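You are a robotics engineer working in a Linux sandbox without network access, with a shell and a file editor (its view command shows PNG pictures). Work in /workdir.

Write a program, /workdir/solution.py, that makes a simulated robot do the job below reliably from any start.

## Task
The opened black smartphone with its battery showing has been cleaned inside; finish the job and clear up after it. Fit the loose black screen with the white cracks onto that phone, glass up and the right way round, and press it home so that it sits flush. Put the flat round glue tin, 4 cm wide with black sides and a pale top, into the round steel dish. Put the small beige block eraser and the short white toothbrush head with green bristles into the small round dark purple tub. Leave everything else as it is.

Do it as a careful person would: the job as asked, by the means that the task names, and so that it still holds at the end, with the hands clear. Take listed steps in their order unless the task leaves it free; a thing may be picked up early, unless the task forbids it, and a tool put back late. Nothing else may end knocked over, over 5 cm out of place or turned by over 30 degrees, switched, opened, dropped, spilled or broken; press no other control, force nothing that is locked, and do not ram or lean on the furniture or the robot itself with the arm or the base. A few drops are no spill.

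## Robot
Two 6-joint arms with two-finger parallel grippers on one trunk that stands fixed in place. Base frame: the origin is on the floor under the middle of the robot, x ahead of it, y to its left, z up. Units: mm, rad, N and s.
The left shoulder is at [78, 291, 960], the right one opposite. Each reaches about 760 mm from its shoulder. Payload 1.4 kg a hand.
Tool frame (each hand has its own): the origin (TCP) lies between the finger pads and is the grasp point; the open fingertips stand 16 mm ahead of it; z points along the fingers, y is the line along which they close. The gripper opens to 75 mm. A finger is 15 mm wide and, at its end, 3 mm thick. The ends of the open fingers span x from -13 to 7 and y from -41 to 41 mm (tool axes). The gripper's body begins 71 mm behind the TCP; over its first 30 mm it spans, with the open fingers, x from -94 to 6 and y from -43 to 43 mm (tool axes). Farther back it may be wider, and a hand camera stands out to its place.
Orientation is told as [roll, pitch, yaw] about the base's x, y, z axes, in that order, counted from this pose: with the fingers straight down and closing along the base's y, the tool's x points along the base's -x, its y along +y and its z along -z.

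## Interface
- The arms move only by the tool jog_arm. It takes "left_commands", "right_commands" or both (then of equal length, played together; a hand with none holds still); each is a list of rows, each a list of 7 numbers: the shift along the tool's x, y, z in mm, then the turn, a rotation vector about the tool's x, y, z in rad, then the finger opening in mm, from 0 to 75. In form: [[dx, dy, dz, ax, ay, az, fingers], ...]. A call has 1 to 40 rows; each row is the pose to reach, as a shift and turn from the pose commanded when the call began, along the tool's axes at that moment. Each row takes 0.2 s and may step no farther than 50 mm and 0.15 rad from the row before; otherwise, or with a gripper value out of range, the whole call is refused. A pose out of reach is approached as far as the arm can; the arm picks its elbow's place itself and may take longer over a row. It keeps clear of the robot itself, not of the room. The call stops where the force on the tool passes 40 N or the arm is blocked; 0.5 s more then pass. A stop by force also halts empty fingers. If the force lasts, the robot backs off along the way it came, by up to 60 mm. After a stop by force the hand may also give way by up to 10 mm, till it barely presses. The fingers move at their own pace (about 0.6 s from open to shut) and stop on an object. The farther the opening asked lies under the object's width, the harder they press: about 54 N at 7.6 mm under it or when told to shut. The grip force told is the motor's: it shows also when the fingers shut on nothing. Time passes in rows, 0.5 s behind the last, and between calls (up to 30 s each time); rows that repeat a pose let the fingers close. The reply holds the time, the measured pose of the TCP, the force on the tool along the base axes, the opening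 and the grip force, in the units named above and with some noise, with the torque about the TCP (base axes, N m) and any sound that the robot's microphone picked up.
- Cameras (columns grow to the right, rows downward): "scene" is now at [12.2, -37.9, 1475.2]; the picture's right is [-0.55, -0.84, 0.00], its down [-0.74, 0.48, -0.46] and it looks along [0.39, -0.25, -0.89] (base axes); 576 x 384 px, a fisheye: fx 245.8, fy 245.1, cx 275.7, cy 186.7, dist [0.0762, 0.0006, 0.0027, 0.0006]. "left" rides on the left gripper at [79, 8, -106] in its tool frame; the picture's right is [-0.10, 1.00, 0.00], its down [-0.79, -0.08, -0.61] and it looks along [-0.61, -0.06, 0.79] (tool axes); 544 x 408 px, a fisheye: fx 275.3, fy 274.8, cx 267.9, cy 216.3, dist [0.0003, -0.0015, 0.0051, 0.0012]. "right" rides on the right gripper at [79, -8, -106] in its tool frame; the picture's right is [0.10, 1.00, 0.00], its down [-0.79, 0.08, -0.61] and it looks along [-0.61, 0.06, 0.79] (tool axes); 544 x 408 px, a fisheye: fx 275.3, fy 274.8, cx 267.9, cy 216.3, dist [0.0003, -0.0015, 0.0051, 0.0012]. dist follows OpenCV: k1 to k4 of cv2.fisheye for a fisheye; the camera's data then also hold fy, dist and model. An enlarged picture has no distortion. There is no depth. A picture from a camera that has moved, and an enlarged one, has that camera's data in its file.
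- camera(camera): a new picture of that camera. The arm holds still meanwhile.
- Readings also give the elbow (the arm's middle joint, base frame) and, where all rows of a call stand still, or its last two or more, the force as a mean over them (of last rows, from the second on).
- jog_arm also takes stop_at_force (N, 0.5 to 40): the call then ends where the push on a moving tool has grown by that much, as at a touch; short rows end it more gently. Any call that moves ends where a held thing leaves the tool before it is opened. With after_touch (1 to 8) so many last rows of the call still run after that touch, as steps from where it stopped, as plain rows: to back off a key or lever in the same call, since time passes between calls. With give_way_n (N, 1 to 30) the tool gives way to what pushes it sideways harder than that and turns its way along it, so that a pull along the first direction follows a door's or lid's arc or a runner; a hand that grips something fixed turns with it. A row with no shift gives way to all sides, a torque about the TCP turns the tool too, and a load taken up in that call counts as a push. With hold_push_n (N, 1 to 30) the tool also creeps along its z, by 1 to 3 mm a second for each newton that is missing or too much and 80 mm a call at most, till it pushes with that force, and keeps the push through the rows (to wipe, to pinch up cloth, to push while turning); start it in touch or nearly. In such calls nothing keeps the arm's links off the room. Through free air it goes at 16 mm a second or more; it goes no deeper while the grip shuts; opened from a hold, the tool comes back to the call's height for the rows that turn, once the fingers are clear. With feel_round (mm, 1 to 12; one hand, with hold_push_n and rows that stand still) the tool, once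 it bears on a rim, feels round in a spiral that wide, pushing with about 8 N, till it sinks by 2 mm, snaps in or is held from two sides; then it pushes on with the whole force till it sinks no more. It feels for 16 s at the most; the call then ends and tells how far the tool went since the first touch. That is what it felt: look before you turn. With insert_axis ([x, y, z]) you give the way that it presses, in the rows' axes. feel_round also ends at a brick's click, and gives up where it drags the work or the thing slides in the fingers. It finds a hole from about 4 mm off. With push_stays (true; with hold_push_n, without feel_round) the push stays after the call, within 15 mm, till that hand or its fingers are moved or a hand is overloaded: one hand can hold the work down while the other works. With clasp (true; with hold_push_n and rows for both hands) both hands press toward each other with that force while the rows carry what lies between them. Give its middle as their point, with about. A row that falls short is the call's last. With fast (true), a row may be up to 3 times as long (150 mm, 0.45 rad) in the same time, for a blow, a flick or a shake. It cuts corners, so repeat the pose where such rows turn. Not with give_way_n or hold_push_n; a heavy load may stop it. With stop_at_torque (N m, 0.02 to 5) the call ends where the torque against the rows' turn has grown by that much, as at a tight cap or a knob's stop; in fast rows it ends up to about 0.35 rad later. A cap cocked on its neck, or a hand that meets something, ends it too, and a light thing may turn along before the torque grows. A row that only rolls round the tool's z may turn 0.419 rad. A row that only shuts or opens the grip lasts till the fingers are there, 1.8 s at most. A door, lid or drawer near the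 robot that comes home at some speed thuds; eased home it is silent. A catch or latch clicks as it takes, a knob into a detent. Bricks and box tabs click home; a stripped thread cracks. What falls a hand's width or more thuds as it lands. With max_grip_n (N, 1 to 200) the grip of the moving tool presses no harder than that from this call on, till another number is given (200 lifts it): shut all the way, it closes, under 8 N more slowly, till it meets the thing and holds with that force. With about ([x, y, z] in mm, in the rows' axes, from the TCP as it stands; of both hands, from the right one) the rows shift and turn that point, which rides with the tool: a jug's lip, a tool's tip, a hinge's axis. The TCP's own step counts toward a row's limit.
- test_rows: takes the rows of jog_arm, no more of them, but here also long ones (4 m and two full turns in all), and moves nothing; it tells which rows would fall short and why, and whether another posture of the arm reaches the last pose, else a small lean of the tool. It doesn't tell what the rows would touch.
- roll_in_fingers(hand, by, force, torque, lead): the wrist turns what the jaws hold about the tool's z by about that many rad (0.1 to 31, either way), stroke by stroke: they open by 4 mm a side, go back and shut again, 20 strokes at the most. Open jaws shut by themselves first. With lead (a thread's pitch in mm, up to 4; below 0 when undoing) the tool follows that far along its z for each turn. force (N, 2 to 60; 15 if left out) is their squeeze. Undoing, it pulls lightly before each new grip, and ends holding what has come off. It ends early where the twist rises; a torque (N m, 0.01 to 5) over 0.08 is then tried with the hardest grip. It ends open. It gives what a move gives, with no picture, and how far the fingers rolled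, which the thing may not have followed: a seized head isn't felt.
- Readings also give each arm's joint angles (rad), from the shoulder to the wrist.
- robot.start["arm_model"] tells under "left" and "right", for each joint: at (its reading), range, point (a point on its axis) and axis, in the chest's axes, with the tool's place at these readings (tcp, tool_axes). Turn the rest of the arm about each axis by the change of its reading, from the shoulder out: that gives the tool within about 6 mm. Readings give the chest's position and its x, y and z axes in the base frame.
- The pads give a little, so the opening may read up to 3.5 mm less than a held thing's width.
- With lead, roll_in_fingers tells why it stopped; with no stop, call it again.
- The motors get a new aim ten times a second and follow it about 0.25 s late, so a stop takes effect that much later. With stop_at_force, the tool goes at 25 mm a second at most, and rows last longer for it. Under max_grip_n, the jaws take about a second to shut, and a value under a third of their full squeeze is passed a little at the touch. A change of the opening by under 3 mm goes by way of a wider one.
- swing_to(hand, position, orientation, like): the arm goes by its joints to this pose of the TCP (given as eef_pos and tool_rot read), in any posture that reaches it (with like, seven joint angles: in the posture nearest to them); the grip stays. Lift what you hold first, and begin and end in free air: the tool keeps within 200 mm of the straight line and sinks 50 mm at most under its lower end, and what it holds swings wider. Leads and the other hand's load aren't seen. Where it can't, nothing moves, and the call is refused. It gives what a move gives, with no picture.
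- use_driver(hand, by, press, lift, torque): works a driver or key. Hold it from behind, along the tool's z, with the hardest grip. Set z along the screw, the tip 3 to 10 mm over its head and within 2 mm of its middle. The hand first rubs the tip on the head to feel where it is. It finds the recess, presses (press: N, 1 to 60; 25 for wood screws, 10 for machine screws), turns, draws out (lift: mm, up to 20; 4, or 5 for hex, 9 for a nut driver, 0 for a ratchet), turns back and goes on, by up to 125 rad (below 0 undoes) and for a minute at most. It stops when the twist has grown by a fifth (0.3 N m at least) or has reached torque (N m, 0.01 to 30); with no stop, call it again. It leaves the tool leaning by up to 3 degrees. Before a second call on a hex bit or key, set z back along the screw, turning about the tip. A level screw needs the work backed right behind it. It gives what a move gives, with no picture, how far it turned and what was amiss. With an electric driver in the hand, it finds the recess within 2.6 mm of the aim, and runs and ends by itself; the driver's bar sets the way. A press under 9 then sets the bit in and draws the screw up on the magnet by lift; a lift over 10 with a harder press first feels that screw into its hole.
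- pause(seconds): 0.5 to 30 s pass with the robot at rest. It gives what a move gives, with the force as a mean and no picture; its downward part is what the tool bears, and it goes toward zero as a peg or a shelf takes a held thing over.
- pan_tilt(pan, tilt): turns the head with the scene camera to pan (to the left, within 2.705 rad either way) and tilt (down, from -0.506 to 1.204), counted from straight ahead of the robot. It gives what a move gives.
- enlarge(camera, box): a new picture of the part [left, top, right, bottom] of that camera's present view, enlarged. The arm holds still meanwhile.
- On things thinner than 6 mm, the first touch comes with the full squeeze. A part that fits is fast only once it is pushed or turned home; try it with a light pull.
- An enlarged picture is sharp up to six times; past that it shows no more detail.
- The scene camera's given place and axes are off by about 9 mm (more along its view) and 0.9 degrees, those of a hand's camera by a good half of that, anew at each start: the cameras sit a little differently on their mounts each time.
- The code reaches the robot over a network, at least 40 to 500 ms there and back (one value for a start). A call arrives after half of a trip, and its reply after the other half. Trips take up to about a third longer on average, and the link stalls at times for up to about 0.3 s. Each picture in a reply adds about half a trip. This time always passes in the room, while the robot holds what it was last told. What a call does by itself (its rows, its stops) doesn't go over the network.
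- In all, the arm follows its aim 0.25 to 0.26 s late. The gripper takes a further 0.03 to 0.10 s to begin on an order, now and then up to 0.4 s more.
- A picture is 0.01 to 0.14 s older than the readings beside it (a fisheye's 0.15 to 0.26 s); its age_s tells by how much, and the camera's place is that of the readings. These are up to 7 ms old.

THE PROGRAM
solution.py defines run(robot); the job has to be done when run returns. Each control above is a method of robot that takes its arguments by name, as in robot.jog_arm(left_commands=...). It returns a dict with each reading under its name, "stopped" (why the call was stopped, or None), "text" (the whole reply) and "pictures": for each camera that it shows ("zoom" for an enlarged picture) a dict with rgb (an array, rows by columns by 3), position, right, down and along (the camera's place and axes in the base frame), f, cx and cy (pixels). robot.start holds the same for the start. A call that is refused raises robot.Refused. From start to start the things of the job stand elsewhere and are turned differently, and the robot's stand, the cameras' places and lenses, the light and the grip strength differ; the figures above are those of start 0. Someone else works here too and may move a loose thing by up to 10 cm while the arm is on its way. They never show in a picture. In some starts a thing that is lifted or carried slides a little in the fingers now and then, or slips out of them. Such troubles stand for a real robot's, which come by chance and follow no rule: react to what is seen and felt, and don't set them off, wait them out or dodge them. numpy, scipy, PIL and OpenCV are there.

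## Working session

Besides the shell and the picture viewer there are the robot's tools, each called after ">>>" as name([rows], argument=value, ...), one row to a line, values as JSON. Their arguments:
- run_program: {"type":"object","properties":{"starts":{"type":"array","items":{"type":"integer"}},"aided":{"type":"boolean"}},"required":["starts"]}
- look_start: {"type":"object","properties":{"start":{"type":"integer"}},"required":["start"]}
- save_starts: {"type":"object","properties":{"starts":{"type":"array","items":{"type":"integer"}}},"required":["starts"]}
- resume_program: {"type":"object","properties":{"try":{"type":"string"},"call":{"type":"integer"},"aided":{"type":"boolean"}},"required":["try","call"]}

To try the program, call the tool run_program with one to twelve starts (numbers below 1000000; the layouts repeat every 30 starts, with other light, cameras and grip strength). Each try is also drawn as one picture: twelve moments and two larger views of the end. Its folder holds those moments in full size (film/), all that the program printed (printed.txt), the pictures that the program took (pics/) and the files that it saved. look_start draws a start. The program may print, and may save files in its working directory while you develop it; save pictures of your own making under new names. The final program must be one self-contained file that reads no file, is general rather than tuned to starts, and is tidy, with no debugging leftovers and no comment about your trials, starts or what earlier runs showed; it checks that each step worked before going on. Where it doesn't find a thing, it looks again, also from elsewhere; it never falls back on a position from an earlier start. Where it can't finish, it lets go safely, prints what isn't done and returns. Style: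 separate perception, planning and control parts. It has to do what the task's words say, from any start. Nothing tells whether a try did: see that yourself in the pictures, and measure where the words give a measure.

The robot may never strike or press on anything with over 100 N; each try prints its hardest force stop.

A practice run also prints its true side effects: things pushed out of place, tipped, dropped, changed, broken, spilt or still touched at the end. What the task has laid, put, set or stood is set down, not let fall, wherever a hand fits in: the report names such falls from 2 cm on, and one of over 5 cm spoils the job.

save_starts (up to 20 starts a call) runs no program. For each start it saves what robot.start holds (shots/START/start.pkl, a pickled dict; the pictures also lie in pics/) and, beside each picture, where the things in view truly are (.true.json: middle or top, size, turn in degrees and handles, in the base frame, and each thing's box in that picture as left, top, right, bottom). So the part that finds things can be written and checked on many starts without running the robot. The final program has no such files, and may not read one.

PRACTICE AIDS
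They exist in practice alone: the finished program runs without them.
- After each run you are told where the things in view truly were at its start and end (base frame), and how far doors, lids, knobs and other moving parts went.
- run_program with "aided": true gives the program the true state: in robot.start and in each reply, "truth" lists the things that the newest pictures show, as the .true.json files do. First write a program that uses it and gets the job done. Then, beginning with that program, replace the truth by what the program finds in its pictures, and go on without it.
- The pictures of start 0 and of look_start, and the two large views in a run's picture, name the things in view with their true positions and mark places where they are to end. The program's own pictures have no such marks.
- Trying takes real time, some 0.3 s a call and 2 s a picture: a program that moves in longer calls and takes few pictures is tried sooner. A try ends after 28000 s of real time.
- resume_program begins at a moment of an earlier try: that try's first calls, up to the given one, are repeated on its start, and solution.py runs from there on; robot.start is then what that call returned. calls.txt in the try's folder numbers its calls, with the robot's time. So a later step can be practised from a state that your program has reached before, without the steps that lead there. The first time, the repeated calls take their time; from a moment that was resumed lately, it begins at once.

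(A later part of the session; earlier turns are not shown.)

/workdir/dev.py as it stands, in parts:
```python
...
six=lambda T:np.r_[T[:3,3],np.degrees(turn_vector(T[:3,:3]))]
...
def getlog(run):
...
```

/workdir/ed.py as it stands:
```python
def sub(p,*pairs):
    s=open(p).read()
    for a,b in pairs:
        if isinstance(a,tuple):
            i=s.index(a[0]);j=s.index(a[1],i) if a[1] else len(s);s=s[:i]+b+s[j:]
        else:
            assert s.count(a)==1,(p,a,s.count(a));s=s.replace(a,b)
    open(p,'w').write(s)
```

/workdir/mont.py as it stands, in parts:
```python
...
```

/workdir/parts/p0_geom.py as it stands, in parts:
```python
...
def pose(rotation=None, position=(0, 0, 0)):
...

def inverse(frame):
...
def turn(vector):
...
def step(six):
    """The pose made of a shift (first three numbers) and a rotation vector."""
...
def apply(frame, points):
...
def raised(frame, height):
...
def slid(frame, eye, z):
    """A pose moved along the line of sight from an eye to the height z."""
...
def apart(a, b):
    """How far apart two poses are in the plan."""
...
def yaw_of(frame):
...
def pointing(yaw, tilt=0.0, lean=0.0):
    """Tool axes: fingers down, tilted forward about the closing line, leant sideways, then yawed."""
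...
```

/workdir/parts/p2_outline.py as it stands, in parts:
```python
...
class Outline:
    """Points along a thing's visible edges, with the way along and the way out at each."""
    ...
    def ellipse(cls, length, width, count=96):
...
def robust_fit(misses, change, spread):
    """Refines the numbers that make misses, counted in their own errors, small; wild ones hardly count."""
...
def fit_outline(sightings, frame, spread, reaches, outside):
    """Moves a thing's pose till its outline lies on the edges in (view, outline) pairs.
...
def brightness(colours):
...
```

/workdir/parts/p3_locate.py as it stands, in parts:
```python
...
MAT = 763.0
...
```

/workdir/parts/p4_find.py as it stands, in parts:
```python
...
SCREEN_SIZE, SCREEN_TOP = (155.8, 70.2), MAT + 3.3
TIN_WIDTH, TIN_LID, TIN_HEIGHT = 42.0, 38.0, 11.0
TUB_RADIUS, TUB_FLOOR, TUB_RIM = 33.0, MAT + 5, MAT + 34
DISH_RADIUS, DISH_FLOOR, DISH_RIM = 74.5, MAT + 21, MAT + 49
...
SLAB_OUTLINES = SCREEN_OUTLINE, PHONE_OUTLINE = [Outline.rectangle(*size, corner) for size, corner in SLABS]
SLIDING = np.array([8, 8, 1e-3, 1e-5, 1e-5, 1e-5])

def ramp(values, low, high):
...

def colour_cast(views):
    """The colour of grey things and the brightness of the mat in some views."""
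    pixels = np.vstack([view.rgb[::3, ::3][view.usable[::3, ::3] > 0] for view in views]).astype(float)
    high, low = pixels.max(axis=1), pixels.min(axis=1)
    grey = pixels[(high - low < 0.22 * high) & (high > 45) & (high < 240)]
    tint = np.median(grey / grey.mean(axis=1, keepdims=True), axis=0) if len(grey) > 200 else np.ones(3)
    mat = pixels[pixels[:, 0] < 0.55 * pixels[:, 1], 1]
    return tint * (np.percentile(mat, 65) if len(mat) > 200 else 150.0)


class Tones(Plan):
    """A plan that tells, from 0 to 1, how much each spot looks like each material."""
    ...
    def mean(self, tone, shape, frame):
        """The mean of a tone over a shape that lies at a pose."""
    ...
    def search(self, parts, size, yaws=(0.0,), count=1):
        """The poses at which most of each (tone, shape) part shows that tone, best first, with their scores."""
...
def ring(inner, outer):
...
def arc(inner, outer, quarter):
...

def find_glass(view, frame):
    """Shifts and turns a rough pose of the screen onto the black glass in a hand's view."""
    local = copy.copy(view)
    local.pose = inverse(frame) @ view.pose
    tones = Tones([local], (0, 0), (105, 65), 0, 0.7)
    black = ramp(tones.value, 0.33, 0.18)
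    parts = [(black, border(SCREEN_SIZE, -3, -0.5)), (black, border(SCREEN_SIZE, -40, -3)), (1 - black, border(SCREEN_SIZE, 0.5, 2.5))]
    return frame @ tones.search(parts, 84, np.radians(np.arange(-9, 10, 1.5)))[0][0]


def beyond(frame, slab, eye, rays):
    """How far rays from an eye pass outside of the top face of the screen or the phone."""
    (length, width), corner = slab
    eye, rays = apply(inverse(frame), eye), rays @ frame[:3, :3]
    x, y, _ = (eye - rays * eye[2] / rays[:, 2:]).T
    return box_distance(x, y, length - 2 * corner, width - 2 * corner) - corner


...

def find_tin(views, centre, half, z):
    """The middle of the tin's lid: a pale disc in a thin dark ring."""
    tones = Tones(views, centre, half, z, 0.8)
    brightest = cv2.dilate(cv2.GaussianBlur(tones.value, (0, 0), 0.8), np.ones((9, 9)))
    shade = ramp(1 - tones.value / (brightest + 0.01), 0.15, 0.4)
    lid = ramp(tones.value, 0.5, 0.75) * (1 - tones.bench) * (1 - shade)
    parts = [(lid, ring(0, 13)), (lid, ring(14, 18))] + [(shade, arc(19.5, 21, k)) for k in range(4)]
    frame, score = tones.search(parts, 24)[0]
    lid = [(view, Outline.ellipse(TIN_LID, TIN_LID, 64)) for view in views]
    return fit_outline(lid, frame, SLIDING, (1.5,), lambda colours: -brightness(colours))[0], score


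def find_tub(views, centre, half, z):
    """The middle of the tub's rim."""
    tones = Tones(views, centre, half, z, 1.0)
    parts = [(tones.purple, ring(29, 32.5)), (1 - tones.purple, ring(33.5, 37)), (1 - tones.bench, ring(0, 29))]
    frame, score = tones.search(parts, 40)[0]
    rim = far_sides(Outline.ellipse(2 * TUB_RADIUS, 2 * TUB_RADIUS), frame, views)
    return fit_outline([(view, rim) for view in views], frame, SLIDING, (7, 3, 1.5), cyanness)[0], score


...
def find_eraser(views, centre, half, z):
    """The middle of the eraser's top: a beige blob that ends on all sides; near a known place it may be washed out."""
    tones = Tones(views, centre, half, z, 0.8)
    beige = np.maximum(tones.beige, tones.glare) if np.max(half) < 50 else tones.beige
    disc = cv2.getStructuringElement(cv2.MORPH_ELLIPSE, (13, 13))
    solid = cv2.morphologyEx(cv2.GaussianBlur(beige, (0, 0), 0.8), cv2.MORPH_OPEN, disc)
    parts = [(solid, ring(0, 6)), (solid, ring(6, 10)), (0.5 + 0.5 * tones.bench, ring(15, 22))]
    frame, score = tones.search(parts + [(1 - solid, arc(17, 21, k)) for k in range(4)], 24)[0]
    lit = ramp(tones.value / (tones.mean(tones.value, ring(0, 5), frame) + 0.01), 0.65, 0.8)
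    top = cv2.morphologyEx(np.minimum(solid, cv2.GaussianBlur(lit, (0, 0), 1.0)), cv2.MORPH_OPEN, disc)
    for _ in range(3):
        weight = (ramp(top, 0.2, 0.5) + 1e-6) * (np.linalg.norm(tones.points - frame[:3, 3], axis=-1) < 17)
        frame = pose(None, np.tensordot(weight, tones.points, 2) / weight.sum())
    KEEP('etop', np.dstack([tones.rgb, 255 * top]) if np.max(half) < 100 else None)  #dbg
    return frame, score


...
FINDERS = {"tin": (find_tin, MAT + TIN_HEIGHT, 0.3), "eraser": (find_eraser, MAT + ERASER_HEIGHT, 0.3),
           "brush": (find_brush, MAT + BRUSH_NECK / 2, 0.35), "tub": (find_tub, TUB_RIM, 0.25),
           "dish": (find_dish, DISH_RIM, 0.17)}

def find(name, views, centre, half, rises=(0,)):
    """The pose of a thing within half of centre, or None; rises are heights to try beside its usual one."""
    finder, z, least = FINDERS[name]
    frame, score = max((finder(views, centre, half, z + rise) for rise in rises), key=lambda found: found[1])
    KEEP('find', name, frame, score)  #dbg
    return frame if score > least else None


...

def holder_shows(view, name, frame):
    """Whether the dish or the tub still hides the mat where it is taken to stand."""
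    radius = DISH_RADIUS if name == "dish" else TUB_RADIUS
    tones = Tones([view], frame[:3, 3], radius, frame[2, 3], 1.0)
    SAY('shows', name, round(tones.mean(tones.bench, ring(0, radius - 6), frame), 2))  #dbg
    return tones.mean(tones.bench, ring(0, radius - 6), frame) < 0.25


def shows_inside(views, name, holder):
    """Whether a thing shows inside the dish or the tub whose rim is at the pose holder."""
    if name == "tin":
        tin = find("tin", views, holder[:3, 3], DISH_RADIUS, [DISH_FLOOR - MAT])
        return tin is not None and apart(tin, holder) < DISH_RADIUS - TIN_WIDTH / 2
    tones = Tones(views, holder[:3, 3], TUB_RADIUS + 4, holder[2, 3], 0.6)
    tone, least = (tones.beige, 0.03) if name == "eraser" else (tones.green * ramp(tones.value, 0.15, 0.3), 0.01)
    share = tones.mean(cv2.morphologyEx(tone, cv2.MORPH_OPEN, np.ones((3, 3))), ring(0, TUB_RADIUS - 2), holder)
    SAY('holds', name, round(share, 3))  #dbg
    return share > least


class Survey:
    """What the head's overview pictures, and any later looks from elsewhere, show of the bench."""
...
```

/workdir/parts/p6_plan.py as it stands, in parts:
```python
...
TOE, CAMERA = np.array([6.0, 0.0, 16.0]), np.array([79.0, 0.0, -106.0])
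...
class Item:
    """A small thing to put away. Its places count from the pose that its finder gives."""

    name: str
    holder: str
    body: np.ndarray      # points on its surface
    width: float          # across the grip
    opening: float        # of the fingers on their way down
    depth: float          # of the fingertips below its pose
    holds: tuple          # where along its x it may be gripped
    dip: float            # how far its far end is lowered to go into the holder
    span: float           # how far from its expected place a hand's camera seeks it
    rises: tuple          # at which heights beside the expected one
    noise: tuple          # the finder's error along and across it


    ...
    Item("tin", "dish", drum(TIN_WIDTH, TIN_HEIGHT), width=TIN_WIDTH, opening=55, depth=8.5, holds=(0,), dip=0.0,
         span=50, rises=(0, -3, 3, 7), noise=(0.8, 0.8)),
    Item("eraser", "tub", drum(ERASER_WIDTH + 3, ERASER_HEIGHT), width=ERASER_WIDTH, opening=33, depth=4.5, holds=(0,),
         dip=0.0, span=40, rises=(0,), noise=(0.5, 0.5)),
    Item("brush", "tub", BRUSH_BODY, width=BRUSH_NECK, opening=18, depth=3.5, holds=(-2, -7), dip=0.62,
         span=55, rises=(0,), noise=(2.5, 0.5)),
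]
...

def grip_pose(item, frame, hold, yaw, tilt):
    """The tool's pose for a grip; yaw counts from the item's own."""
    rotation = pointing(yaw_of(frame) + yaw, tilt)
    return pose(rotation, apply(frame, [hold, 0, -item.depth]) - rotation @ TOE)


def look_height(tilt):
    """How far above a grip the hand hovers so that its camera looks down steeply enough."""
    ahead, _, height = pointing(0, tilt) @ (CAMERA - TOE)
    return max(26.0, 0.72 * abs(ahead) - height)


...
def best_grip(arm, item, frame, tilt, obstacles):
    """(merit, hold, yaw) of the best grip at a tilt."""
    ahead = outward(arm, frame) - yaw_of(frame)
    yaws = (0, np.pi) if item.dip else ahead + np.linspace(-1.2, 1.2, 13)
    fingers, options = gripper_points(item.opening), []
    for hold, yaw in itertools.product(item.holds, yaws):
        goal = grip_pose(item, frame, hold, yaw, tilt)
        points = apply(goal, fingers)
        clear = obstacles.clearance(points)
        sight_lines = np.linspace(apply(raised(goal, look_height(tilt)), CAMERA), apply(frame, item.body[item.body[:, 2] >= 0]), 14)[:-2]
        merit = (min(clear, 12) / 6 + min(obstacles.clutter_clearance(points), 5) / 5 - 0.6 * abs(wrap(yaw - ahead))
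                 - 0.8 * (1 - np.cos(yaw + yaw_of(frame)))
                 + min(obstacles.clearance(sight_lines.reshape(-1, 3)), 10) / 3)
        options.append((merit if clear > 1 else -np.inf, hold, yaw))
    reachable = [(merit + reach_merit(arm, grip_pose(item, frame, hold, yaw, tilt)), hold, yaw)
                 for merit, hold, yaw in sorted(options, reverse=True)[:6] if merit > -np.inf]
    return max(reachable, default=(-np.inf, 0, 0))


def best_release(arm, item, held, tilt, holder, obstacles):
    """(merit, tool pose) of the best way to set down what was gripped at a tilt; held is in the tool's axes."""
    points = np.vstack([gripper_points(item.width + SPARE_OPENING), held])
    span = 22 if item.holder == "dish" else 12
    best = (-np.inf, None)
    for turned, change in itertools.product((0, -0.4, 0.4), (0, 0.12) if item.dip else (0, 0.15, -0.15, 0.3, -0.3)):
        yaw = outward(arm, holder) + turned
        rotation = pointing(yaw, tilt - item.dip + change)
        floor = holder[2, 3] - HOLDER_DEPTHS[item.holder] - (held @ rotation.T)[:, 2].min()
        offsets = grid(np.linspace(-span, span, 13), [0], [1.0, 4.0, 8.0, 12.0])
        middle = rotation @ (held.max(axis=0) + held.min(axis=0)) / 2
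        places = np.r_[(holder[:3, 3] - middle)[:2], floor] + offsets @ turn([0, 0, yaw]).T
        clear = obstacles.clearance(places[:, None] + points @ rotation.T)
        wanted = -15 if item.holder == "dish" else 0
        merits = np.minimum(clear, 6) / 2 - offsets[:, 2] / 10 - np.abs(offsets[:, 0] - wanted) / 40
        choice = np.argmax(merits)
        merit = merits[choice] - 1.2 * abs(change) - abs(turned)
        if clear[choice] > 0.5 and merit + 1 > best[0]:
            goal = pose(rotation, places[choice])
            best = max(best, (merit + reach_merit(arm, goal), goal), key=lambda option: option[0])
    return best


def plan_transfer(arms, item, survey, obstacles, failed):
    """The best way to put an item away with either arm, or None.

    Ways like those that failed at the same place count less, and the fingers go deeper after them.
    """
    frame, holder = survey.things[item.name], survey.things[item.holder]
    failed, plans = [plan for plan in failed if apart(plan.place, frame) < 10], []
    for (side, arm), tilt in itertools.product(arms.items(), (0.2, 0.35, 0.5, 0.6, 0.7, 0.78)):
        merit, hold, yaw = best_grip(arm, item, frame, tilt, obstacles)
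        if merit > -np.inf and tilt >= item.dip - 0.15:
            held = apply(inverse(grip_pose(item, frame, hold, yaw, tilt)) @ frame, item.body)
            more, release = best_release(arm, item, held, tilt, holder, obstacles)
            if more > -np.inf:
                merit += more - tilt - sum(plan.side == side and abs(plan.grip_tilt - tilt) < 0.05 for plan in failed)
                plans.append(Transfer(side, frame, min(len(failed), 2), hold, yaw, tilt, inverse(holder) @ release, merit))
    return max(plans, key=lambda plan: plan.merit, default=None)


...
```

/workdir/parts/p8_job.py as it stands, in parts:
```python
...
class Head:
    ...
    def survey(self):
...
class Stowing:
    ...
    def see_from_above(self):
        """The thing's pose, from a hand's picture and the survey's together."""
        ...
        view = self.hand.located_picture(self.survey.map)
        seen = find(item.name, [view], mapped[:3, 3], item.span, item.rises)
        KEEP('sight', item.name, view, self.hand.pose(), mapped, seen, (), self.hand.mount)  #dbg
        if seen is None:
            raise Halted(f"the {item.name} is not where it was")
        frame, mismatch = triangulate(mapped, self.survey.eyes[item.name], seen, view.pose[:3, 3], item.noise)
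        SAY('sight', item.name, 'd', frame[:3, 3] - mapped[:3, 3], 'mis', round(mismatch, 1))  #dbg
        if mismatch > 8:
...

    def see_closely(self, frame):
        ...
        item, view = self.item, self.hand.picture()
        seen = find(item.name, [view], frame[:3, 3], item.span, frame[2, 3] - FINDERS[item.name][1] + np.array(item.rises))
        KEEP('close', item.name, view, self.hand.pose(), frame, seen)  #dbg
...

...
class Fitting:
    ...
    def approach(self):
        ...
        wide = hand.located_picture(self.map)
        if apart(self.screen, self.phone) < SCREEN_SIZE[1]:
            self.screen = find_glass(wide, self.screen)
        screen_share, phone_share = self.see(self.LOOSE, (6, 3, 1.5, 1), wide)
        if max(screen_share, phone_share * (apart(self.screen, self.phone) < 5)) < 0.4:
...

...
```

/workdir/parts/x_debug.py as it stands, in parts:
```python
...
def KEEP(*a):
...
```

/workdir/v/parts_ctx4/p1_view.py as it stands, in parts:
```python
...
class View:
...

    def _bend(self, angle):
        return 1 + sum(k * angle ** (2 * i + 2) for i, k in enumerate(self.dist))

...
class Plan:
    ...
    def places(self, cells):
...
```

View /workdir/v/m.png

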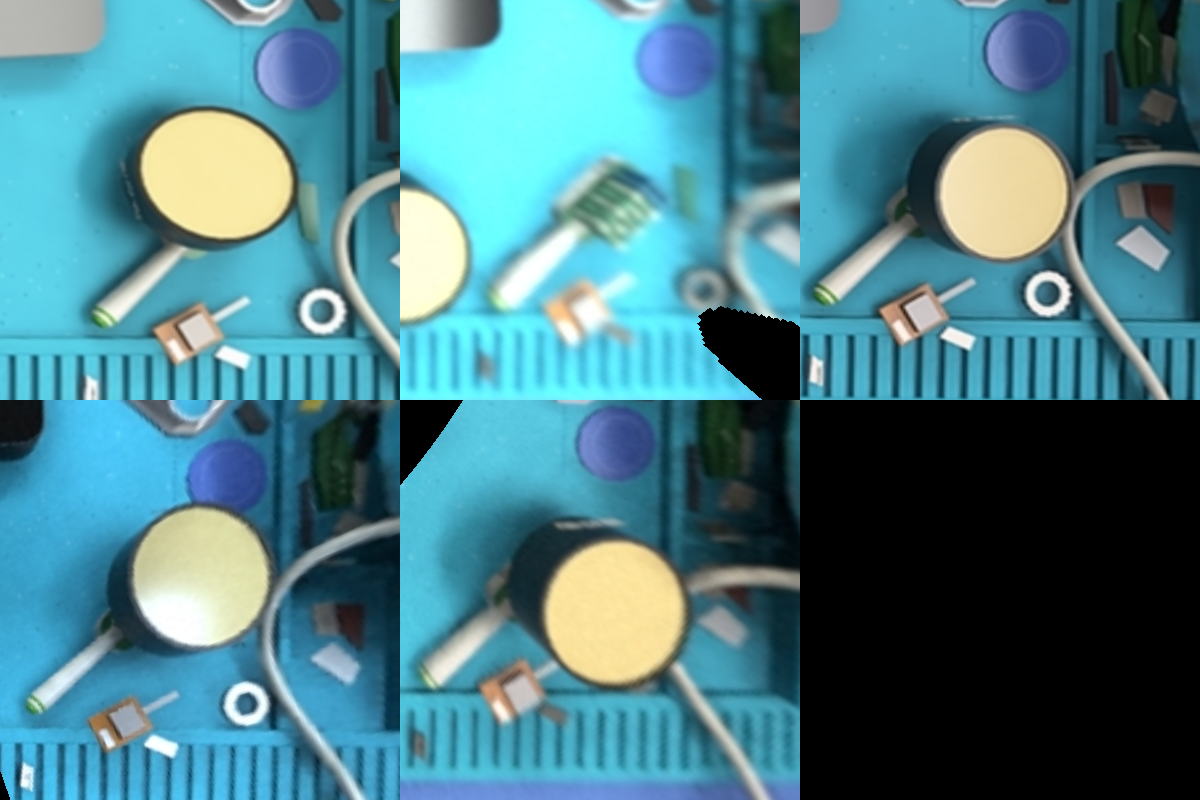

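```bash
cd /workdir && cp -r parts v/parts_ctx5 && cat > a.py <<'E'
from dev import *
def tin_tones(views, centre, half, z):
    tones = Tones(views, centre, half, z, 0.8)
    brightest = cv2.dilate(cv2.GaussianBlur(tones.value, (0, 0), 0.8), np.ones((9, 9)))
    shade = ramp(1 - tones.value / (brightest + 0.01), 0.15, 0.4)
    return tones, ramp(tones.value, 0.5, 0.75) * (1 - tones.bench) * (1 - shade), shade

def disc_pose(eye, points, radius):
    start = pose(None, points.mean(axis=0))
    def misses(six):
        frame = start @ step(six)
        origin, rays = apply(inverse(frame), eye), (points - eye) @ frame[:3, :3]
        return (np.linalg.norm((origin - rays * origin[2] / rays[:, 2:])[:, :2], axis=1) - radius) / 0.5
    return start @ step(robust_fit(misses, np.zeros(6), TUMBLED))
TUMBLED=np.array([8,8,8,0.2,0.2,1e-5])
def seen_from(frame, views):
    local = [copy.copy(view) for view in views]
    for view in local: view.pose = inverse(frame) @ view.pose
    return local
def find_tin2(views, centre, half, z):
    tones, lid, shade = tin_tones(views, centre, half, z)
    blobs = cv2.morphologyEx((lid > 0.5).astype(np.uint8), cv2.MORPH_OPEN, cv2.getStructuringElement(cv2.MORPH_ELLIPSE, (15, 15)))
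    found=[(np.eye(4),0,0)]
    for contour in cv2.findContours(blobs, cv2.RETR_LIST, cv2.CHAIN_APPROX_NONE)[0]:
        if 450 < cv2.contourArea(contour) * tones.grain ** 2 < 2400:
            frame = disc_pose(views[0].pose[:3, 3], tones.places(contour[::3, 0]), TIN_LID / 2 - 0.4)
            frame,share = fit_outline([(view, Outline.ellipse(TIN_LID, TIN_LID, 64)) for view in views], frame, TUMBLED, (3,1.5,1), lambda colours: -brightness(colours))
            flat, l, s = tin_tones(seen_from(frame, views), (0,0), 30, 0)
            parts = [(l, ring(0, 13)), (l, ring(14, 18))] + [(s, arc(19.5, 21, k)) for k in range(4)]
            found.append((frame, flat.search(parts,24)[0][1],share))
    return sorted(found,key=lambda f:-f[1])
if __name__=='__main__':
  for run in sorted(glob.glob('runs/02[1235]*')):
    try: L,J=getlog(run[5:])
    except Exception as e: continue
    for k in L:
        if k[0] in('sight','close') and k[1]=='tin':
            t=time.time()
            r=find_tin2([k[2]],k[4][:3,3],50,774)
            f,s,sh=r[0]
            print(run[5:],k[0],six(f).round(1),'%.2f %.2f'%(s,sh),'dist %d'%np.linalg.norm(f[:3,3]-k[2].pose[:3,3]),'old',None if k[5] is None else k[5][:3,3].round(0))
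E
python3 a.py
```

```text
021_start0 sight [461.4 103.1 767.4   2.9  -2.   -0. ] 0.80 1.00 dist 175 old None
021_start0 sight [456.3 102.7 774.9   0.4   0.3   0. ] 0.93 1.00 dist 175 old [457. 102. 774.]
021_start0 sight [447.1 113.5 774.2  -4.8   0.4  -0. ] 0.02 0.34 dist 120 old None
021_start0 sight [460.8 103.  769.3   0.9  -2.   -0. ] 0.88 1.00 dist 175 old [454. 106. 774.]
021_start0 sight [446.7 108.3 773.7   4.8   6.2  -0.2] 0.13 0.56 dist 138 old None
022_start1 sight [489.9 107.3 774.6  -1.1  -0.2   0. ] 0.90 1.00 dist 165 old [490. 107. 774.]
022_start1 sight [491.4 106.9 768.9   2.2  -1.   -0. ] 0.47 0.80 dist 147 old None
022_start1 sight [491.3 108.8 776.2   0.5  -0.2   0. ] 0.99 1.00 dist 179 old [490. 106. 774.]
022_start1 sight [500.1  93.4 766.7  -1.5  -2.3  -0.1] 0.37 0.91 dist 143 old None
022_start1 sight [491.4 109.1 777.2   0.6   0.1   0. ] 0.99 1.00 dist 181 old [490. 106. 774.]
022_start1 sight [0. 0. 0. 0. 0. 0.] 0.00 0.00 dist 1012 old None
022_start5 sight [461.4 138.6 777.8  -0.1   1.3   0. ] 0.91 1.00 dist 190 old [463. 141. 774.]
022_start5 sight [461.4 139.4 776.7  -0.5   0.8   0. ] 0.95 1.00 dist 150 old [463. 141. 774.]
022_start8 sight [389.6  83.7 777.2   0.3   1.2  -0. ] 0.96 1.00 dist 182 old [391.  82. 774.]
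022_start8 sight [389.5  83.8 776.8   0.6   1.3   0. ] 0.96 1.00 dist 143 old [391.  82. 774.]
023_start10 sight [455.1  45.3 777.9   0.1   1.3  -0. ] 0.97 1.00 dist 175 old [455.  45. 778.]
023_start10 sight [480.2  29.5 776.8   0.1   0.9  -0. ] 0.72 1.00 dist 153 old [479.  29. 778.]
023_start10 sight [486.5  29.6 777.4  -0.4   0.9  -0. ] 0.99 1.00 dist 173 old [486.  29. 778.]
023_start10 sight [486.5  29.7 777.   -1.1   1.5  -0. ] 0.98 1.00 dist 148 old [489.  33. 774.]
023_start10 sight [490.1  20.5 778.   -0.3   1.1  -0. ] 0.99 1.00 dist 182 old [490.  21. 778.]
023_start10 sight [490.5  20.8 776.7  -0.9   1.4   0. ] 0.99 1.00 dist 154 old [493.  24. 774.]
023_start11 sight [452.9 112.4 777.7   0.3   1.2  -0. ] 0.96 1.00 dist 186 old [453. 112. 778.]
023_start11 sight [445.1  84.2 777.   -0.3   1.   -0. ] 0.96 1.00 dist 138 old [444.  84. 778.]
023_start11 sight [457.5  81.1 787.7   1.6  -3.7  -0.1] 0.99 1.00 dist 178 old None
023_start11 sight [458.2  76.5 765.8   1.7  -2.1   0. ] 0.99 1.00 dist 182 old [458.  76. 766.]
023_start11 sight [459.1  75.  765.5   2.8  -2.3   0. ] 0.99 1.00 dist 163 old [461.  69. 770.]
023_start12 sight [464.8  96.5 777.5   0.6   0.4   0. ] 0.82 1.00 dist 175 old [465.  96. 778.]
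023_start12 sight [464.7  96.7 777.2   0.3  -0.1  -0. ] 0.93 1.00 dist 149 old [464.  96. 778.]
023_start12 sight [490.1  80.5 776.7   0.5  -0.1  -0. ] 0.92 1.00 dist 178 old [489.  80. 778.]
023_start12 sight [490.4  80.5 776.3  -0.2   0.2   0. ] 0.96 1.00 dist 154 old [492.  83. 774.]
023_start13 sight [466.4  26.8 778.2   0.3   0.6   0. ] 0.99 1.00 dist 172 old [466.  27. 778.]
023_start13 sight [470.4  31.  767.1   0.4  -2.7   0. ] 0.99 1.00 dist 146 old [471.  33. 766.]
023_start13 sight [465.7  25.8 775.8   0.2  -0.   -0. ] 0.97 1.00 dist 166 old [464.  24. 778.]
023_start13 sight [467.1  24.6 771.1   0.3  -2.2   0. ] 0.96 1.00 dist 138 old [464.  21. 774.]
023_start13 sight [470.5  20.1 775.2   0.1  -0.5  -0. ] 0.96 1.00 dist 170 old [468.  19. 778.]
023_start13 sight [471.4  18.6 770.5  -0.2  -2.5   0. ] 0.97 1.00 dist 140 old [466.  16. 774.]
023_start14 sight [462.9 107.5 775.8  -0.6   0.8   0. ] 0.94 1.00 dist 197 old [462. 109. 778.]
023_start14 sight [462.5 105.3 774.8   0.9  -0.3  -0. ] 0.89 1.00 dist 160 old [463. 105. 774.]
023_start14 sight [499.2  72.1 776.5  -0.5   0.2  -0. ] 0.98 1.00 dist 180 old [501.  74. 774.]
023_start14 sight [498.9  72.4 776.4  -0.7   0.5   0. ] 0.98 1.00 dist 153 old [501.  75. 774.]
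023_start15 sight [447.7 139.1 776.3  -1.1   0.8   0. ] 0.93 1.00 dist 190 old [446. 139. 778.]
023_start15 sight [450.4 139.8 769.9   0.4  -1.1  -0. ] 0.90 0.97 dist 154 old [450. 140. 770.]
023_start2 sight [413.3 107.9 776.8   0.3  -0.   -0. ] 0.93 1.00 dist 192 old [413. 108. 778.]
023_start2 sight [414.1 107.2 774.8   0.6  -0.3  -0. ] 0.77 1.00 dist 158 old [415. 107. 774.]
023_start28 sight [402.7 129.5 778.3  -0.4  -0.3   0. ] 0.97 1.00 dist 198 old [403. 130. 778.]
023_start28 sight [403.7 130.8 775.8  -0.5   0.6   0. ] 0.76 1.00 dist 160 old [405. 131. 774.]
023_start3 sight [463.6  91.2 776.5  -0.2   0.2  -0. ] 0.97 1.00 dist 186 old [463.  90. 778.]
023_start3 sight [465.4  92.7 770.5  -1.4  -2.    0. ] 0.97 1.00 dist 160 old [466.  93. 770.]
023_start6 sight [467.2  96.5 770.2  -0.7  -1.7  -0. ] 0.92 1.00 dist 184 old [467.  96. 770.]
023_start6 sight [467.8  96.7 767.6  -0.6  -2.8  -0. ] 0.75 1.00 dist 157 old [468.  94. 766.]
023_start7 sight [457.5  33.3 768.1   2.1  -1.1   0. ] 1.00 1.00 dist 176 old [458.  31. 770.]
023_start7 sight [459.2  35.3 765.2   5.6  -2.    0.1] 0.99 1.00 dist 156 old [462.  28. 770.]
023_start9 sight [404.1 103.1 781.1  -0.2   2.9   0. ] 0.32 1.00 dist 194 old [403. 103. 782.]
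023_start9 sight [406.  102.6 776.8  -0.1   1.7   0. ] 0.62 1.00 dist 161 old [408. 103. 774.]
025_start11 sight [465.   99.7 780.2   0.3   0.8   0. ] 0.74 1.00 dist 173 old [465.  99. 781.]
025_start11 close [463.9 101.7 779.   -0.2   0.7   0. ] 0.86 1.00 dist 142 old [464. 102. 779.]
025_start15 sight [451.4 132.2 778.1  -0.9   1.8   0. ] 0.97 1.00 dist 192 old [452. 132. 777.]
025_start15 close [451.7 131.7 776.6  -1.    1.6   0. ] 0.91 1.00 dist 154 old [454. 131. 774.]
025_start15 sight [532.3 113.8 789.4  -0.3   0.4  -0. ] 0.96 1.00 dist 172 old None
025_start15 sight [532.5 113.9 789.2  -0.2   0.7  -0. ] 0.98 1.00 dist 172 old None
025_start15 sight [532.2 113.  789.9   0.1   0.9   0. ] 0.99 1.00 dist 176 old None
025_start15 sight [532.7 114.6 788.9  -0.8   0.6  -0. ] 0.97 1.00 dist 172 old None
025_start15 sight [531.9 112.8 790.3   0.1   1.1   0. ] 0.99 1.00 dist 168 old None
025_start2 sight [425.1  92.5 779.8   0.4   0.1   0. ] 0.95 1.00 dist 185 old [425.  92. 781.]
025_start2 close [424.7  93.1 778.6  -0.2   0.1  -0. ] 0.95 1.00 dist 155 old [426.  95. 777.]
025_start9 sight [390.9  92.8 782.5  -0.7   2.6  -0. ] 0.26 1.00 dist 196 old None
025_start9 sight [392.8  91.4 779.1   0.2   1.3   0. ] 0.93 1.00 dist 171 old [394.  93. 777.]
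025_start9 close [392.2  92.2 778.5  -0.2   1.4   0. ] 0.95 1.00 dist 140 old [394.  94. 776.]
```

```bash
cd /workdir && cat > b.py <<'E'
from a import *
import a
a.TIN_LID=39.0
for run in sorted(glob.glob('runs/02[35]*')):
    L,J=getlog(run[5:])
    last=None;out=[]
    for k in L:
        if k[0]=='tiles':
            t=time.time()
            r=a.find_tin2(k[1],Survey.CENTRE,Survey.HALF,774)
            f,s,sh=r[0]
            if last is None or apart(f,last)>3:
                out.append('%s %.2f/%.2f n%d'%(six(f)[:5].round().astype(int),s,r[1][1] if len(r)>1 else 0,len(r)))
            last=f
    print(run[5:],' | '.join(out),'%.1fs'%(time.time()-t))
E
python3 b.py
```

```text
023_start10 [446  48 772   0   2] 0.73/0.04 n10 | [459  47 771   0   1] 0.72/0.04 n10 | [489  32 772   0   1] 0.74/0.05 n9 | [494  23 771   0   1] 0.75/0.05 n11 | [496  17 771   0   1] 0.75/0.03 n11 | [495  23 772   0   1] 0.74/0.04 n12 | [492   8 771   0   1] 0.74/0.05 n10 1.6s
023_start11 [471 103 770   0   1] 0.74/0.02 n13 | [460 111 771   0   1] 0.74/0.04 n12 | [457 114 771   0   1] 0.75/0.04 n12 | [456  75 771   0   1] 0.75/0.02 n13 | [453  81 771   0   1] 0.74/0.04 n12 | [452  89 772   0   1] 0.75/0.04 n14 | [458  75 771   0   1] 0.75/0.04 n12 1.6s
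023_start12 [466 106 775   0  -1] 0.47/0.07 n12 | [466  99 774   0  -1] 0.54/0.07 n9 | [491  82 775   0  -1] 0.59/0.06 n10 | [660  30 779   0  -2] 0.79/0.08 n10 | [661  23 780   0  -2] 0.78/0.02 n9 1.2s
023_start13 [469  49 771   0   0] 0.75/0.02 n12 | [467  32 772   0   0] 0.79/0.04 n10 | [469  28 772   0   1] 0.77/0.04 n10 | [475  22 770   0   0] 0.75/0.04 n10 | [472  34 771   0   0] 0.75/0.04 n11 1.6s
023_start14 [481 100 770   0   0] 0.78/0.06 n8 | [465 105 771   0   0] 0.78/0.05 n12 | [503  74 771   0   0] 0.80/0.04 n10 | [653  35 781   0  -1] 0.74/0.04 n10 | [651  43 781   0  -1] 0.75/0.04 n11 | [654  27 781   0  -1] 0.72/0.04 n10 1.4s
023_start15 [457 132 768  -1   2] 0.76/0.05 n13 | [453 139 768  -1   1] 0.77/0.05 n13 | [658  93 778  -1   0] 0.79/0.05 n15 1.8s
023_start2 [426  95 776   1  -1] 0.66/0.06 n9 | [414 106 776   1  -2] 0.65/0.05 n11 | [606  47 786   0  -2] 0.61/0.32 n10 1.5s
023_start28 [410 153 770   0   0] 0.74/0.03 n10 | [408 133 769   0   0] 0.75/0.02 n9 | [605  87 782   1  -2] 0.90/0.87 n11 | [600 103 782   0  -1] 0.87/0.87 n11 | [603  88 782   0  -1] 0.87/0.85 n11 1.6s
023_start3 [476  93 771   0   0] 0.75/0.04 n9 | [467  94 771  -1   0] 0.75/0.04 n10 | [661  25 778  -1  -2] 0.78/0.03 n10 | [657  25 780   0  -1] 0.77/0.03 n11 | [664  28 776  -1  -2] 0.81/0.04 n9 1.3s
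023_start6 [471  74 769   0   0] 0.74/0.06 n10 | [468  96 770  -1   0] 0.75/0.05 n12 | [658  30 780  -1  -1] 0.80/0.06 n10 | [659  50 781   0  -1] 0.78/0.06 n12 | [657  44 781   0  -1] 0.79/0.06 n12 | [655  26 781   0  -1] 0.78/0.05 n12 1.6s
023_start7 [449  38 770   0   2] 0.75/0.03 n12 | [456  34 772   0   2] 0.75/0.04 n10 | [669 -10 777   0   1] 0.76/0.17 n12 | [662  -9 777   0   1] 0.75/0.28 n11 | [660 -21 778   0   1] 0.77/0.19 n11 1.6s
023_start9 [398  93 771   0   2] 0.73/0.02 n8 | [410 103 771   0   1] 0.72/0.02 n11 | [605  41 777   0   0] 0.81/0.02 n8 | [600  54 778   0   0] 0.80/0.02 n10 | [604  41 777   0   0] 0.81/0.02 n8 | [602  37 778   0   0] 0.79/0.02 n8 | [607  28 777   0   0] 0.80/0.02 n8 1.2s
025_start11 [471 103 770   0   1] 0.73/0.04 n14 | [533  78 774  19 -16] 0.79/0.04 n12 1.8s
025_start15 [457 132 768  -1   1] 0.76/0.05 n14 | [542 116 777   0   1] 0.78/0.04 n15 2.2s
025_start2 [426  95 776   1  -2] 0.69/0.06 n9 | [620  25 773  -1  -6] 0.72/0.63 n9 1.4s
025_start9 [398  93 770   0   2] 0.74/0.02 n8 | [581  24 778   0   0] 0.74/0.02 n8 1.2s
```

```bash
cd /workdir && cat > b.py <<'E'
from a import *
import a
a.TIN_LID=38.4
ims=[]
for run in ('023_start2','023_start28','025_start2','023_start7'):
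    L,J=getlog(run)
    k=[k for k in L if k[0]=='tiles'][-1]
    r=a.find_tin2(k[1],Survey.CENTRE,Survey.HALF,774)
    print(run,[(six(f)[:5].round(),round(s,2)) for f,s,_ in r[:3]])
    ims.append(bgr(Tones(k[1],r[0][0][:3,3],75,774,0.5)))
cv2.imwrite('v/m.png',np.hstack(ims))
E
python3 b.py
```

```text
023_start2 [(array([601.,  46., 792.,   0.,  -3.]), 0.68), (array([609.,  45., 774.,  -7., -14.]), 0.31), (array([ 543., -294.,  776.,   15.,  -10.]), 0.02)]
023_start28 [(array([597.,  87., 789.,   0.,  -2.]), 0.93), (array([596.,  87., 790.,   0.,  -2.]), 0.93), (array([668., 135., 772.,   2.,   7.]), 0.07)]
025_start2 [(array([619.,  28., 785.,   0.,  -3.]), 0.75), (array([620.,  25., 774.,   1.,  -6.]), 0.73), (array([603., -80., 773.,   9.,  -4.]), 0.01)]
023_start7 [(array([655., -21., 783.,   0.,   0.]), 0.87), (array([653., -24., 773., -11.,  -5.]), 0.27), (array([718.,  21., 773., -11.,  11.]), 0.02)]
```

View /workdir/v/m.png

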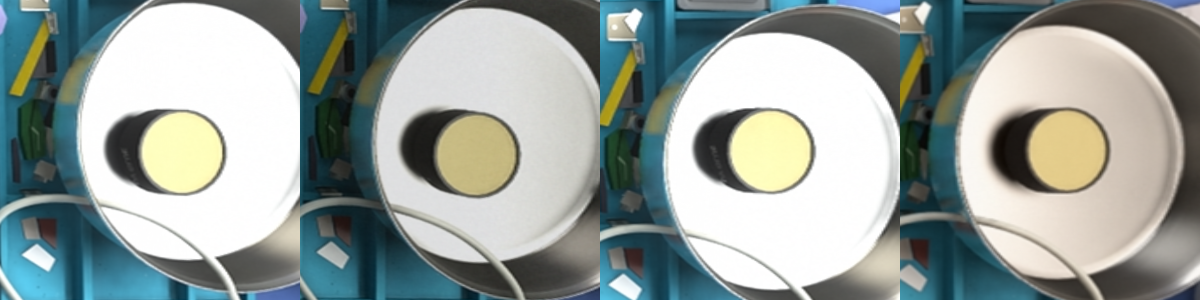

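```bash
cd /workdir && cat > a.py <<'E'
from ed import sub
sub('parts/p4_find.py',
("TIN_WIDTH, TIN_LID, TIN_HEIGHT = 42.0, 38.0, 11.0","TIN_WIDTH, TIN_LID, TIN_HEIGHT = 42.0, 38.5, 11.0"),
("SLIDING = np.array([8, 8, 1e-3, 1e-5, 1e-5, 1e-5])","SLIDING, TUMBLING = np.array([8, 8, 1e-3, 1e-5, 1e-5, 1e-5]), np.array([8, 8, 8, 0.2, 0.2, 1e-5])"),
(("def find_glass(","def beyond("),""),
(("def find_tin(","def find_tub("),'''def lid_search(views, centre, half, z):
    """The best level pose for the tin's lid, a pale disc in a thin dark ring; its score; and the edges of pale blobs."""
    tones = Tones(views, centre, half, z, 0.8)
    brightest = cv2.dilate(cv2.GaussianBlur(tones.value, (0, 0), 0.8), np.ones((9, 9)))
    shade = ramp(1 - tones.value / (brightest + 0.01), 0.15, 0.4)
    lid = ramp(tones.value, 0.5, 0.75) * (1 - tones.bench) * (1 - shade)
    parts = [(lid, ring(0, 13)), (lid, ring(14, 18))] + [(shade, arc(19.7, 21.1, k)) for k in range(4)]
    blobs = cv2.morphologyEx((lid > 0.5).astype(np.uint8), cv2.MORPH_OPEN, round_brush(15))
    edges = [tones.places(edge[::3, 0]) for edge in cv2.findContours(blobs, cv2.RETR_LIST, cv2.CHAIN_APPROX_NONE)[0]
             if 450 < cv2.contourArea(edge) * tones.grain ** 2 < 2400]
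    return *tones.search(parts, 24)[0], edges


def disc_behind(eye, points, radius):
    """The pose of the disc whose edge, seen from an eye, passes through some points."""
    start = pose(None, points.mean(axis=0))
    slab = (2 * radius, 2 * radius), radius
    return start @ step(robust_fit(lambda six: 2 * beyond(start @ step(six), slab, eye, points - eye), np.zeros(6), TUMBLING))


def find_tin(views, centre, half, z):
    """The tin's lid, at the height z unless it is clearly slanted or raised."""
    eye, found = views[0].pose[:3, 3], []
    level_lid, _, edges = lid_search(views, centre, half, z)
    lid = [(view, Outline.ellipse(TIN_LID, TIN_LID, 64)) for view in views]
    for frame in [level_lid] + [disc_behind(eye, edge, TIN_LID / 2 - 0.4) for edge in edges]:
        frame = fit_outline(lid, frame, TUMBLING, (3, 1.5, 1), lambda colours: -brightness(colours))[0]
        found.append((frame, lid_search([view.counted_from(frame) for view in views], (0, 0), 30, 0)[1]))
    frame, score = max(found, key=lambda option: option[1])
    if np.linalg.norm(frame[2, :2]) < 0.1:
        frame = pose(None, frame[:3, 3])
    lowest = z + TIN_WIDTH / 2 * np.linalg.norm(frame[2, :2])
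    return slid(frame, eye, lowest) if frame[2, 3] < lowest + 6 else frame, score


'''),
("    disc = cv2.getStructuringElement(cv2.MORPH_ELLIPSE, (13, 13))\n","    disc = round_brush(13)\n"),
("def colour_cast(",'''def round_brush(size):
    return cv2.getStructuringElement(cv2.MORPH_ELLIPSE, (size, size))


def colour_cast('''),
(("def find(name","def holder_shows("),'''def find(name, views, centre, half, z=None):
    """The pose of a thing within half of centre, or None; z is the height to expect, if not its usual one."""
    finder, usual, least = FINDERS[name]
    frame, score = finder(views, centre, half, usual if z is None else z)
    KEEP('find', name, frame, score)  #dbg
    return frame if score > least else None


def triangulate(frame, eye, other, other_eye, noise):
    """Sets a sighting's height right by another one; noise is its error along the thing, across it and in height.

    Returns the new pose, and by how many times their error the two sightings still differ.
    """
    slope, other_slope = ((f[:3, 3] - e) / (f[2, 3] - e[2]) for f, e in ((frame, eye), (other, other_eye)))
    shift = slid(other, other_eye, frame[2, 3])[:3, 3] - frame[:3, 3]
    parallax, gap = ((frame[:3, :3].T @ v)[:2] / noise[:2] for v in (slope - other_slope, shift))
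    rise = np.clip(parallax @ gap / (parallax @ parallax + noise[2] ** -2), -3, 16)
    return slid(frame, eye, frame[2, 3] + rise), float(np.linalg.norm(gap - rise * parallax))


'''),
('find("tin", views, holder[:3, 3], DISH_RADIUS, [DISH_FLOOR - MAT])','find("tin", views, holder[:3, 3], DISH_RADIUS, DISH_FLOOR + TIN_HEIGHT)'),
)
s=open('parts/p4_find.py').read().replace('round_brush','disc_kernel');open('parts/p4_find.py','w').write(s)
sub('parts/p1_view.py',
("    def _bend(self",'''    def counted_from(self, frame):
        """The same view, with its pose told in the axes of another pose."""
        view = copy.copy(self)
        view.pose = inverse(frame) @ self.pose
        return view

    def _bend(self'''))
sub('parts/p6_plan.py',
("    rises: tuple          # at which heights beside the expected one\n",""),
("# the finder's error along and across it","# the finder's error along it, across it and in height"),
("span=50, rises=(0, -3, 3, 7), noise=(0.8, 0.8))","span=55, noise=(0.8, 0.8, 0.4))"),
("span=40, rises=(0,), noise=(0.5, 0.5))","span=45, noise=(0.5, 0.5, 4.0))"),
("span=55, rises=(0,), noise=(2.5, 0.5))","span=55, noise=(2.5, 0.5, 4.0))"),
(("def grip_pose(","def look_height("),'''def grip_pose(item, frame, hold, yaw, tilt):
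    """The tool's pose for a grip; yaw counts from the item's own, and the tool leans with a slanted item."""
    _, aside, up = turn([0, 0, -yaw_of(frame) - yaw]) @ frame[:3, 2]
    rotation = pointing(yaw_of(frame) + yaw, tilt, np.arctan2(-aside, up))
    overhang = (item.opening - item.width) / 2 + 3
    return raised(pose(rotation, apply(frame, [hold, 0, -item.depth]) - rotation @ TOE), overhang * abs(aside))


'''),
("- 0.8 * (1 - np.cos(yaw + yaw_of(frame)))\n","- 0.8 * (1 - np.cos(yaw + yaw_of(frame))) - 4 * abs(goal[2, 1])\n"),
('''def best_release(arm, item, held, tilt, holder, obstacles):
    """(merit, tool pose) of the best way to set down what was gripped at a tilt; held is in the tool's axes."""
''','''def best_release(arm, item, in_tool, holder, obstacles):
    """(merit, tool pose) of the best way to set down an item that has the pose in_tool in the tool's axes."""
    held, tilt = apply(in_tool, item.body), np.arctan2(-in_tool[0, 2], -in_tool[2, 2])
'''),
("(0, 0.15, -0.15, 0.3, -0.3)","(0, 0.15, -0.15, 0.3, -0.3, 0.45)"),
('''            held = apply(inverse(grip_pose(item, frame, hold, yaw, tilt)) @ frame, item.body)
            more, release = best_release(arm, item, held, tilt, holder, obstacles)
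''','''            more, release = best_release(arm, item, inverse(grip_pose(item, frame, hold, yaw, tilt)) @ frame, holder, obstacles)
'''))
sub('parts/p8_job.py',
("item.span, item.rises)","item.span)"),
("triangulate(mapped, self.survey.eyes[item.name], seen, view.pose[:3, 3], item.noise)","triangulate(seen, view.pose[:3, 3], mapped, self.survey.eyes[item.name], item.noise)"),
("item.span, frame[2, 3] - FINDERS[item.name][1] + np.array(item.rises))","item.span, frame[2, 3])"),
('''        if apart(self.screen, self.phone) < SCREEN_SIZE[1]:
            self.screen = find_glass(wide, self.screen)
''',''))
E
python3 a.py; sed -n 9,50p runs/025_start2/say.txt | cut -c1-200
```

```text
PLAN screen ('right', 0.0) [343.1 -39.1 766.3   0.    0.   87.7] [419.7 -43.7 770.    0.1  -0.2  85.9]
locate 145 [-4.8 -0.4  0.7  1.2  0.1  0.1]
  cal right [-0.5  0.2  0.   3.  -0.6  1. ] [23.7 -3.2 -1.7] left [ 0.3  0.1 -0.1]
see [ 71 100] ds [-0.2 -0.7 -0.9  0.7  0.4  0. ] dp [-0.3  0.6  1.  -0.2] rel [-1.1 75.5 -4.8  1.2  0.2  2.1]
see [73 99] ds [ 0.8  0.5  0.5  0.5  0.1 -0.1] dp [ 0.6  1.   0.3 -0. ] rel [-0.9 75.  -4.6  1.6  0.4  2.1]
on glass [ 0.2 -0.7  1.3]
see [67 80] ds [-1.1 -3.8 -0.4 -0.3 -0.2 -0.4] dp [-0.8 -1.2 -0.5 -0.2] rel [-1.3 72.4 -4.6  1.4  0.3  1.8]
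closing at [0.4 3.8 1.4] phone=([409, -44, 766], -93, 0, [763, 770]) screen=([336, -40, 765], -92, 1, [763, 767])
width 55.4
closing at [-0.9 -1.3  1.2] phone=([415, -44, 766], -93, 0, [763, 770]) screen=([332, -41, 766], -92, 0, [764, 767])
width 55.0
closing at [-1.7 -1.9  1.3] phone=([417, -44, 766], -93, 0, [763, 770]) screen=([323, -41, 766], -92, 0, [764, 767])
width 55.9
closing at [ 0.  -0.7  1.6] phone=([417, -44, 766], -93, 0, [763, 770]) screen=([320, -40, 766], -91, 1, [764, 767])
width 56.9
closing at [0.2 0.3 1.9] phone=([417, -44, 766], -93, 0, [763, 770]) screen=([320, -39, 767], -87, 3, [763, 770])
width 55.4
HALTED the fingers missed the screen
SURVEY phone [428 -44 770  86] screen [328 -38 766  95] tin [428  95 774   0] eraser [547 -58 772   0] brush [484  96 766 -44] tub [350  86 797   0] dish [622  33 812   0]
  scores slab phone 0.76/1.00 slab screen 0.54/0.92 tin 0.61 eraser 0.75 brush 0.88 tub 0.61 dish 0.40
PLAN screen ('right', 0.0) [327.8 -37.6 766.3   0.    0.   94.7] [428.4 -44.3 770.    0.1  -0.2  86. ]
locate 135 [-0.3  0.   0.2  0.4  0.1  0.1]
  cal right [-0.5  0.2  0.   3.2 -0.7  1.1] [25.  -3.1 -1.3] left [ 0.  -0.2 -0.3]
see [ 60 100] ds [-0.5 -0.6 -1.8 -0.2  0.   0. ] dp [-0.5  0.7  0.5  0. ] rel [-0.3 99.6 -4.3  0.8 -0.1  8.7]
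see [ 59 100] ds [-0.2 -0.2  0.2  0.3  0.1 -0.2] dp [-0.7 -0.2 -0.1 -0.3] rel [-0.2 99.6 -3.9  1.   0.1  8.7]
on glass [-0.2 -0.7 -0. ]
see [ 62 100] ds [-0.1 -0.4  0.3  0.1  0.2 -0. ] dp [-0.1 -0.4 -0.  -0. ] rel [-0.2 99.7 -3.7  1.1  0.3  8.7]
closing at [ 0.1 -0.4  3.3] phone=([417, -44, 766], -93, 0, [763, 770]) screen=([317, -39, 765], -85, 2, [763, 768])
width 69.1
see [ 58 100] ds [-0.1  0.1 -0.2 -0.1 -0.3 -0.1] dp [-0.5 -0.3  0.7  0. ] rel [-0.9 99.4  9.4  1.3  0.4  8.7]
see [ 96 100] ds [-0.  -0.4 -0.3  0.4 -0.2 -0.1] dp [-0.9 -0.7 -0.1  0.1] rel [-7.2  1.9 10.5  0.8  0.1  0.1]
held [ -0.4  -0.4 -12.9   0.4  -0.4   0.1] phone=([417, -44, 766], -93, 0, [763, 770]) screen=([414, -52, 781], -93, 1, [779, 782])
see [ 97 100] ds [ 0.3  0.1 -0.5 -0.1 -0.2  0. ] dp [ 2.6  1.3 -0.1  0.1] rel [ 7.6 -1.6  9.6  0.2 -0.2 -0.2]
see [ 94 100] ds [-0.1  0.   0.2 -0.   0.1 -0.1] dp [-1.7 -1.2  0.1 -0.1] rel [ 1.8  1.9  4.9  0.2  0.3 -0.1]
see [94 98] ds [-0.1 -0.1 -0.1 -0.  -0.1  0. ] dp [-0.2 -0.4  0.2 -0.1] rel [ 0.6  0.5  4.9  0.2  0.1 -0.1]
down phone=([417, -44, 766], -93, 0, [763, 770]) screen=([416, -44, 775], -93, 0, [774, 777])
laid phone=([417, -44, 766], -93, 0, [763, 770]) screen=([416, -44, 771], -93, 0, [769, 772])
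!! 215.6 None ['heard: snap']
pressed 1 [-0.4 -1.9  2.5] [-2.5, -2.6, 3.6] phone=([417, -44, 766], -93, 0, [763, 770]) screen=([417, -44, 771], -93, 0, [770, 772])
SURVEY screen [428 -44 772  86] tin [428  95 774   0] eraser [547 -58 772   0] brush [484  96 766 -44] tub [350  86 797   0] dish [622  33 812   0]
  scores slab screen 0.78/1.00 tin 0.60 eraser 0.75 brush 0.87 tub 0.61 dish 0.40
PLAN tin ('right', np.float64(0.85), 0.35, 0)
```

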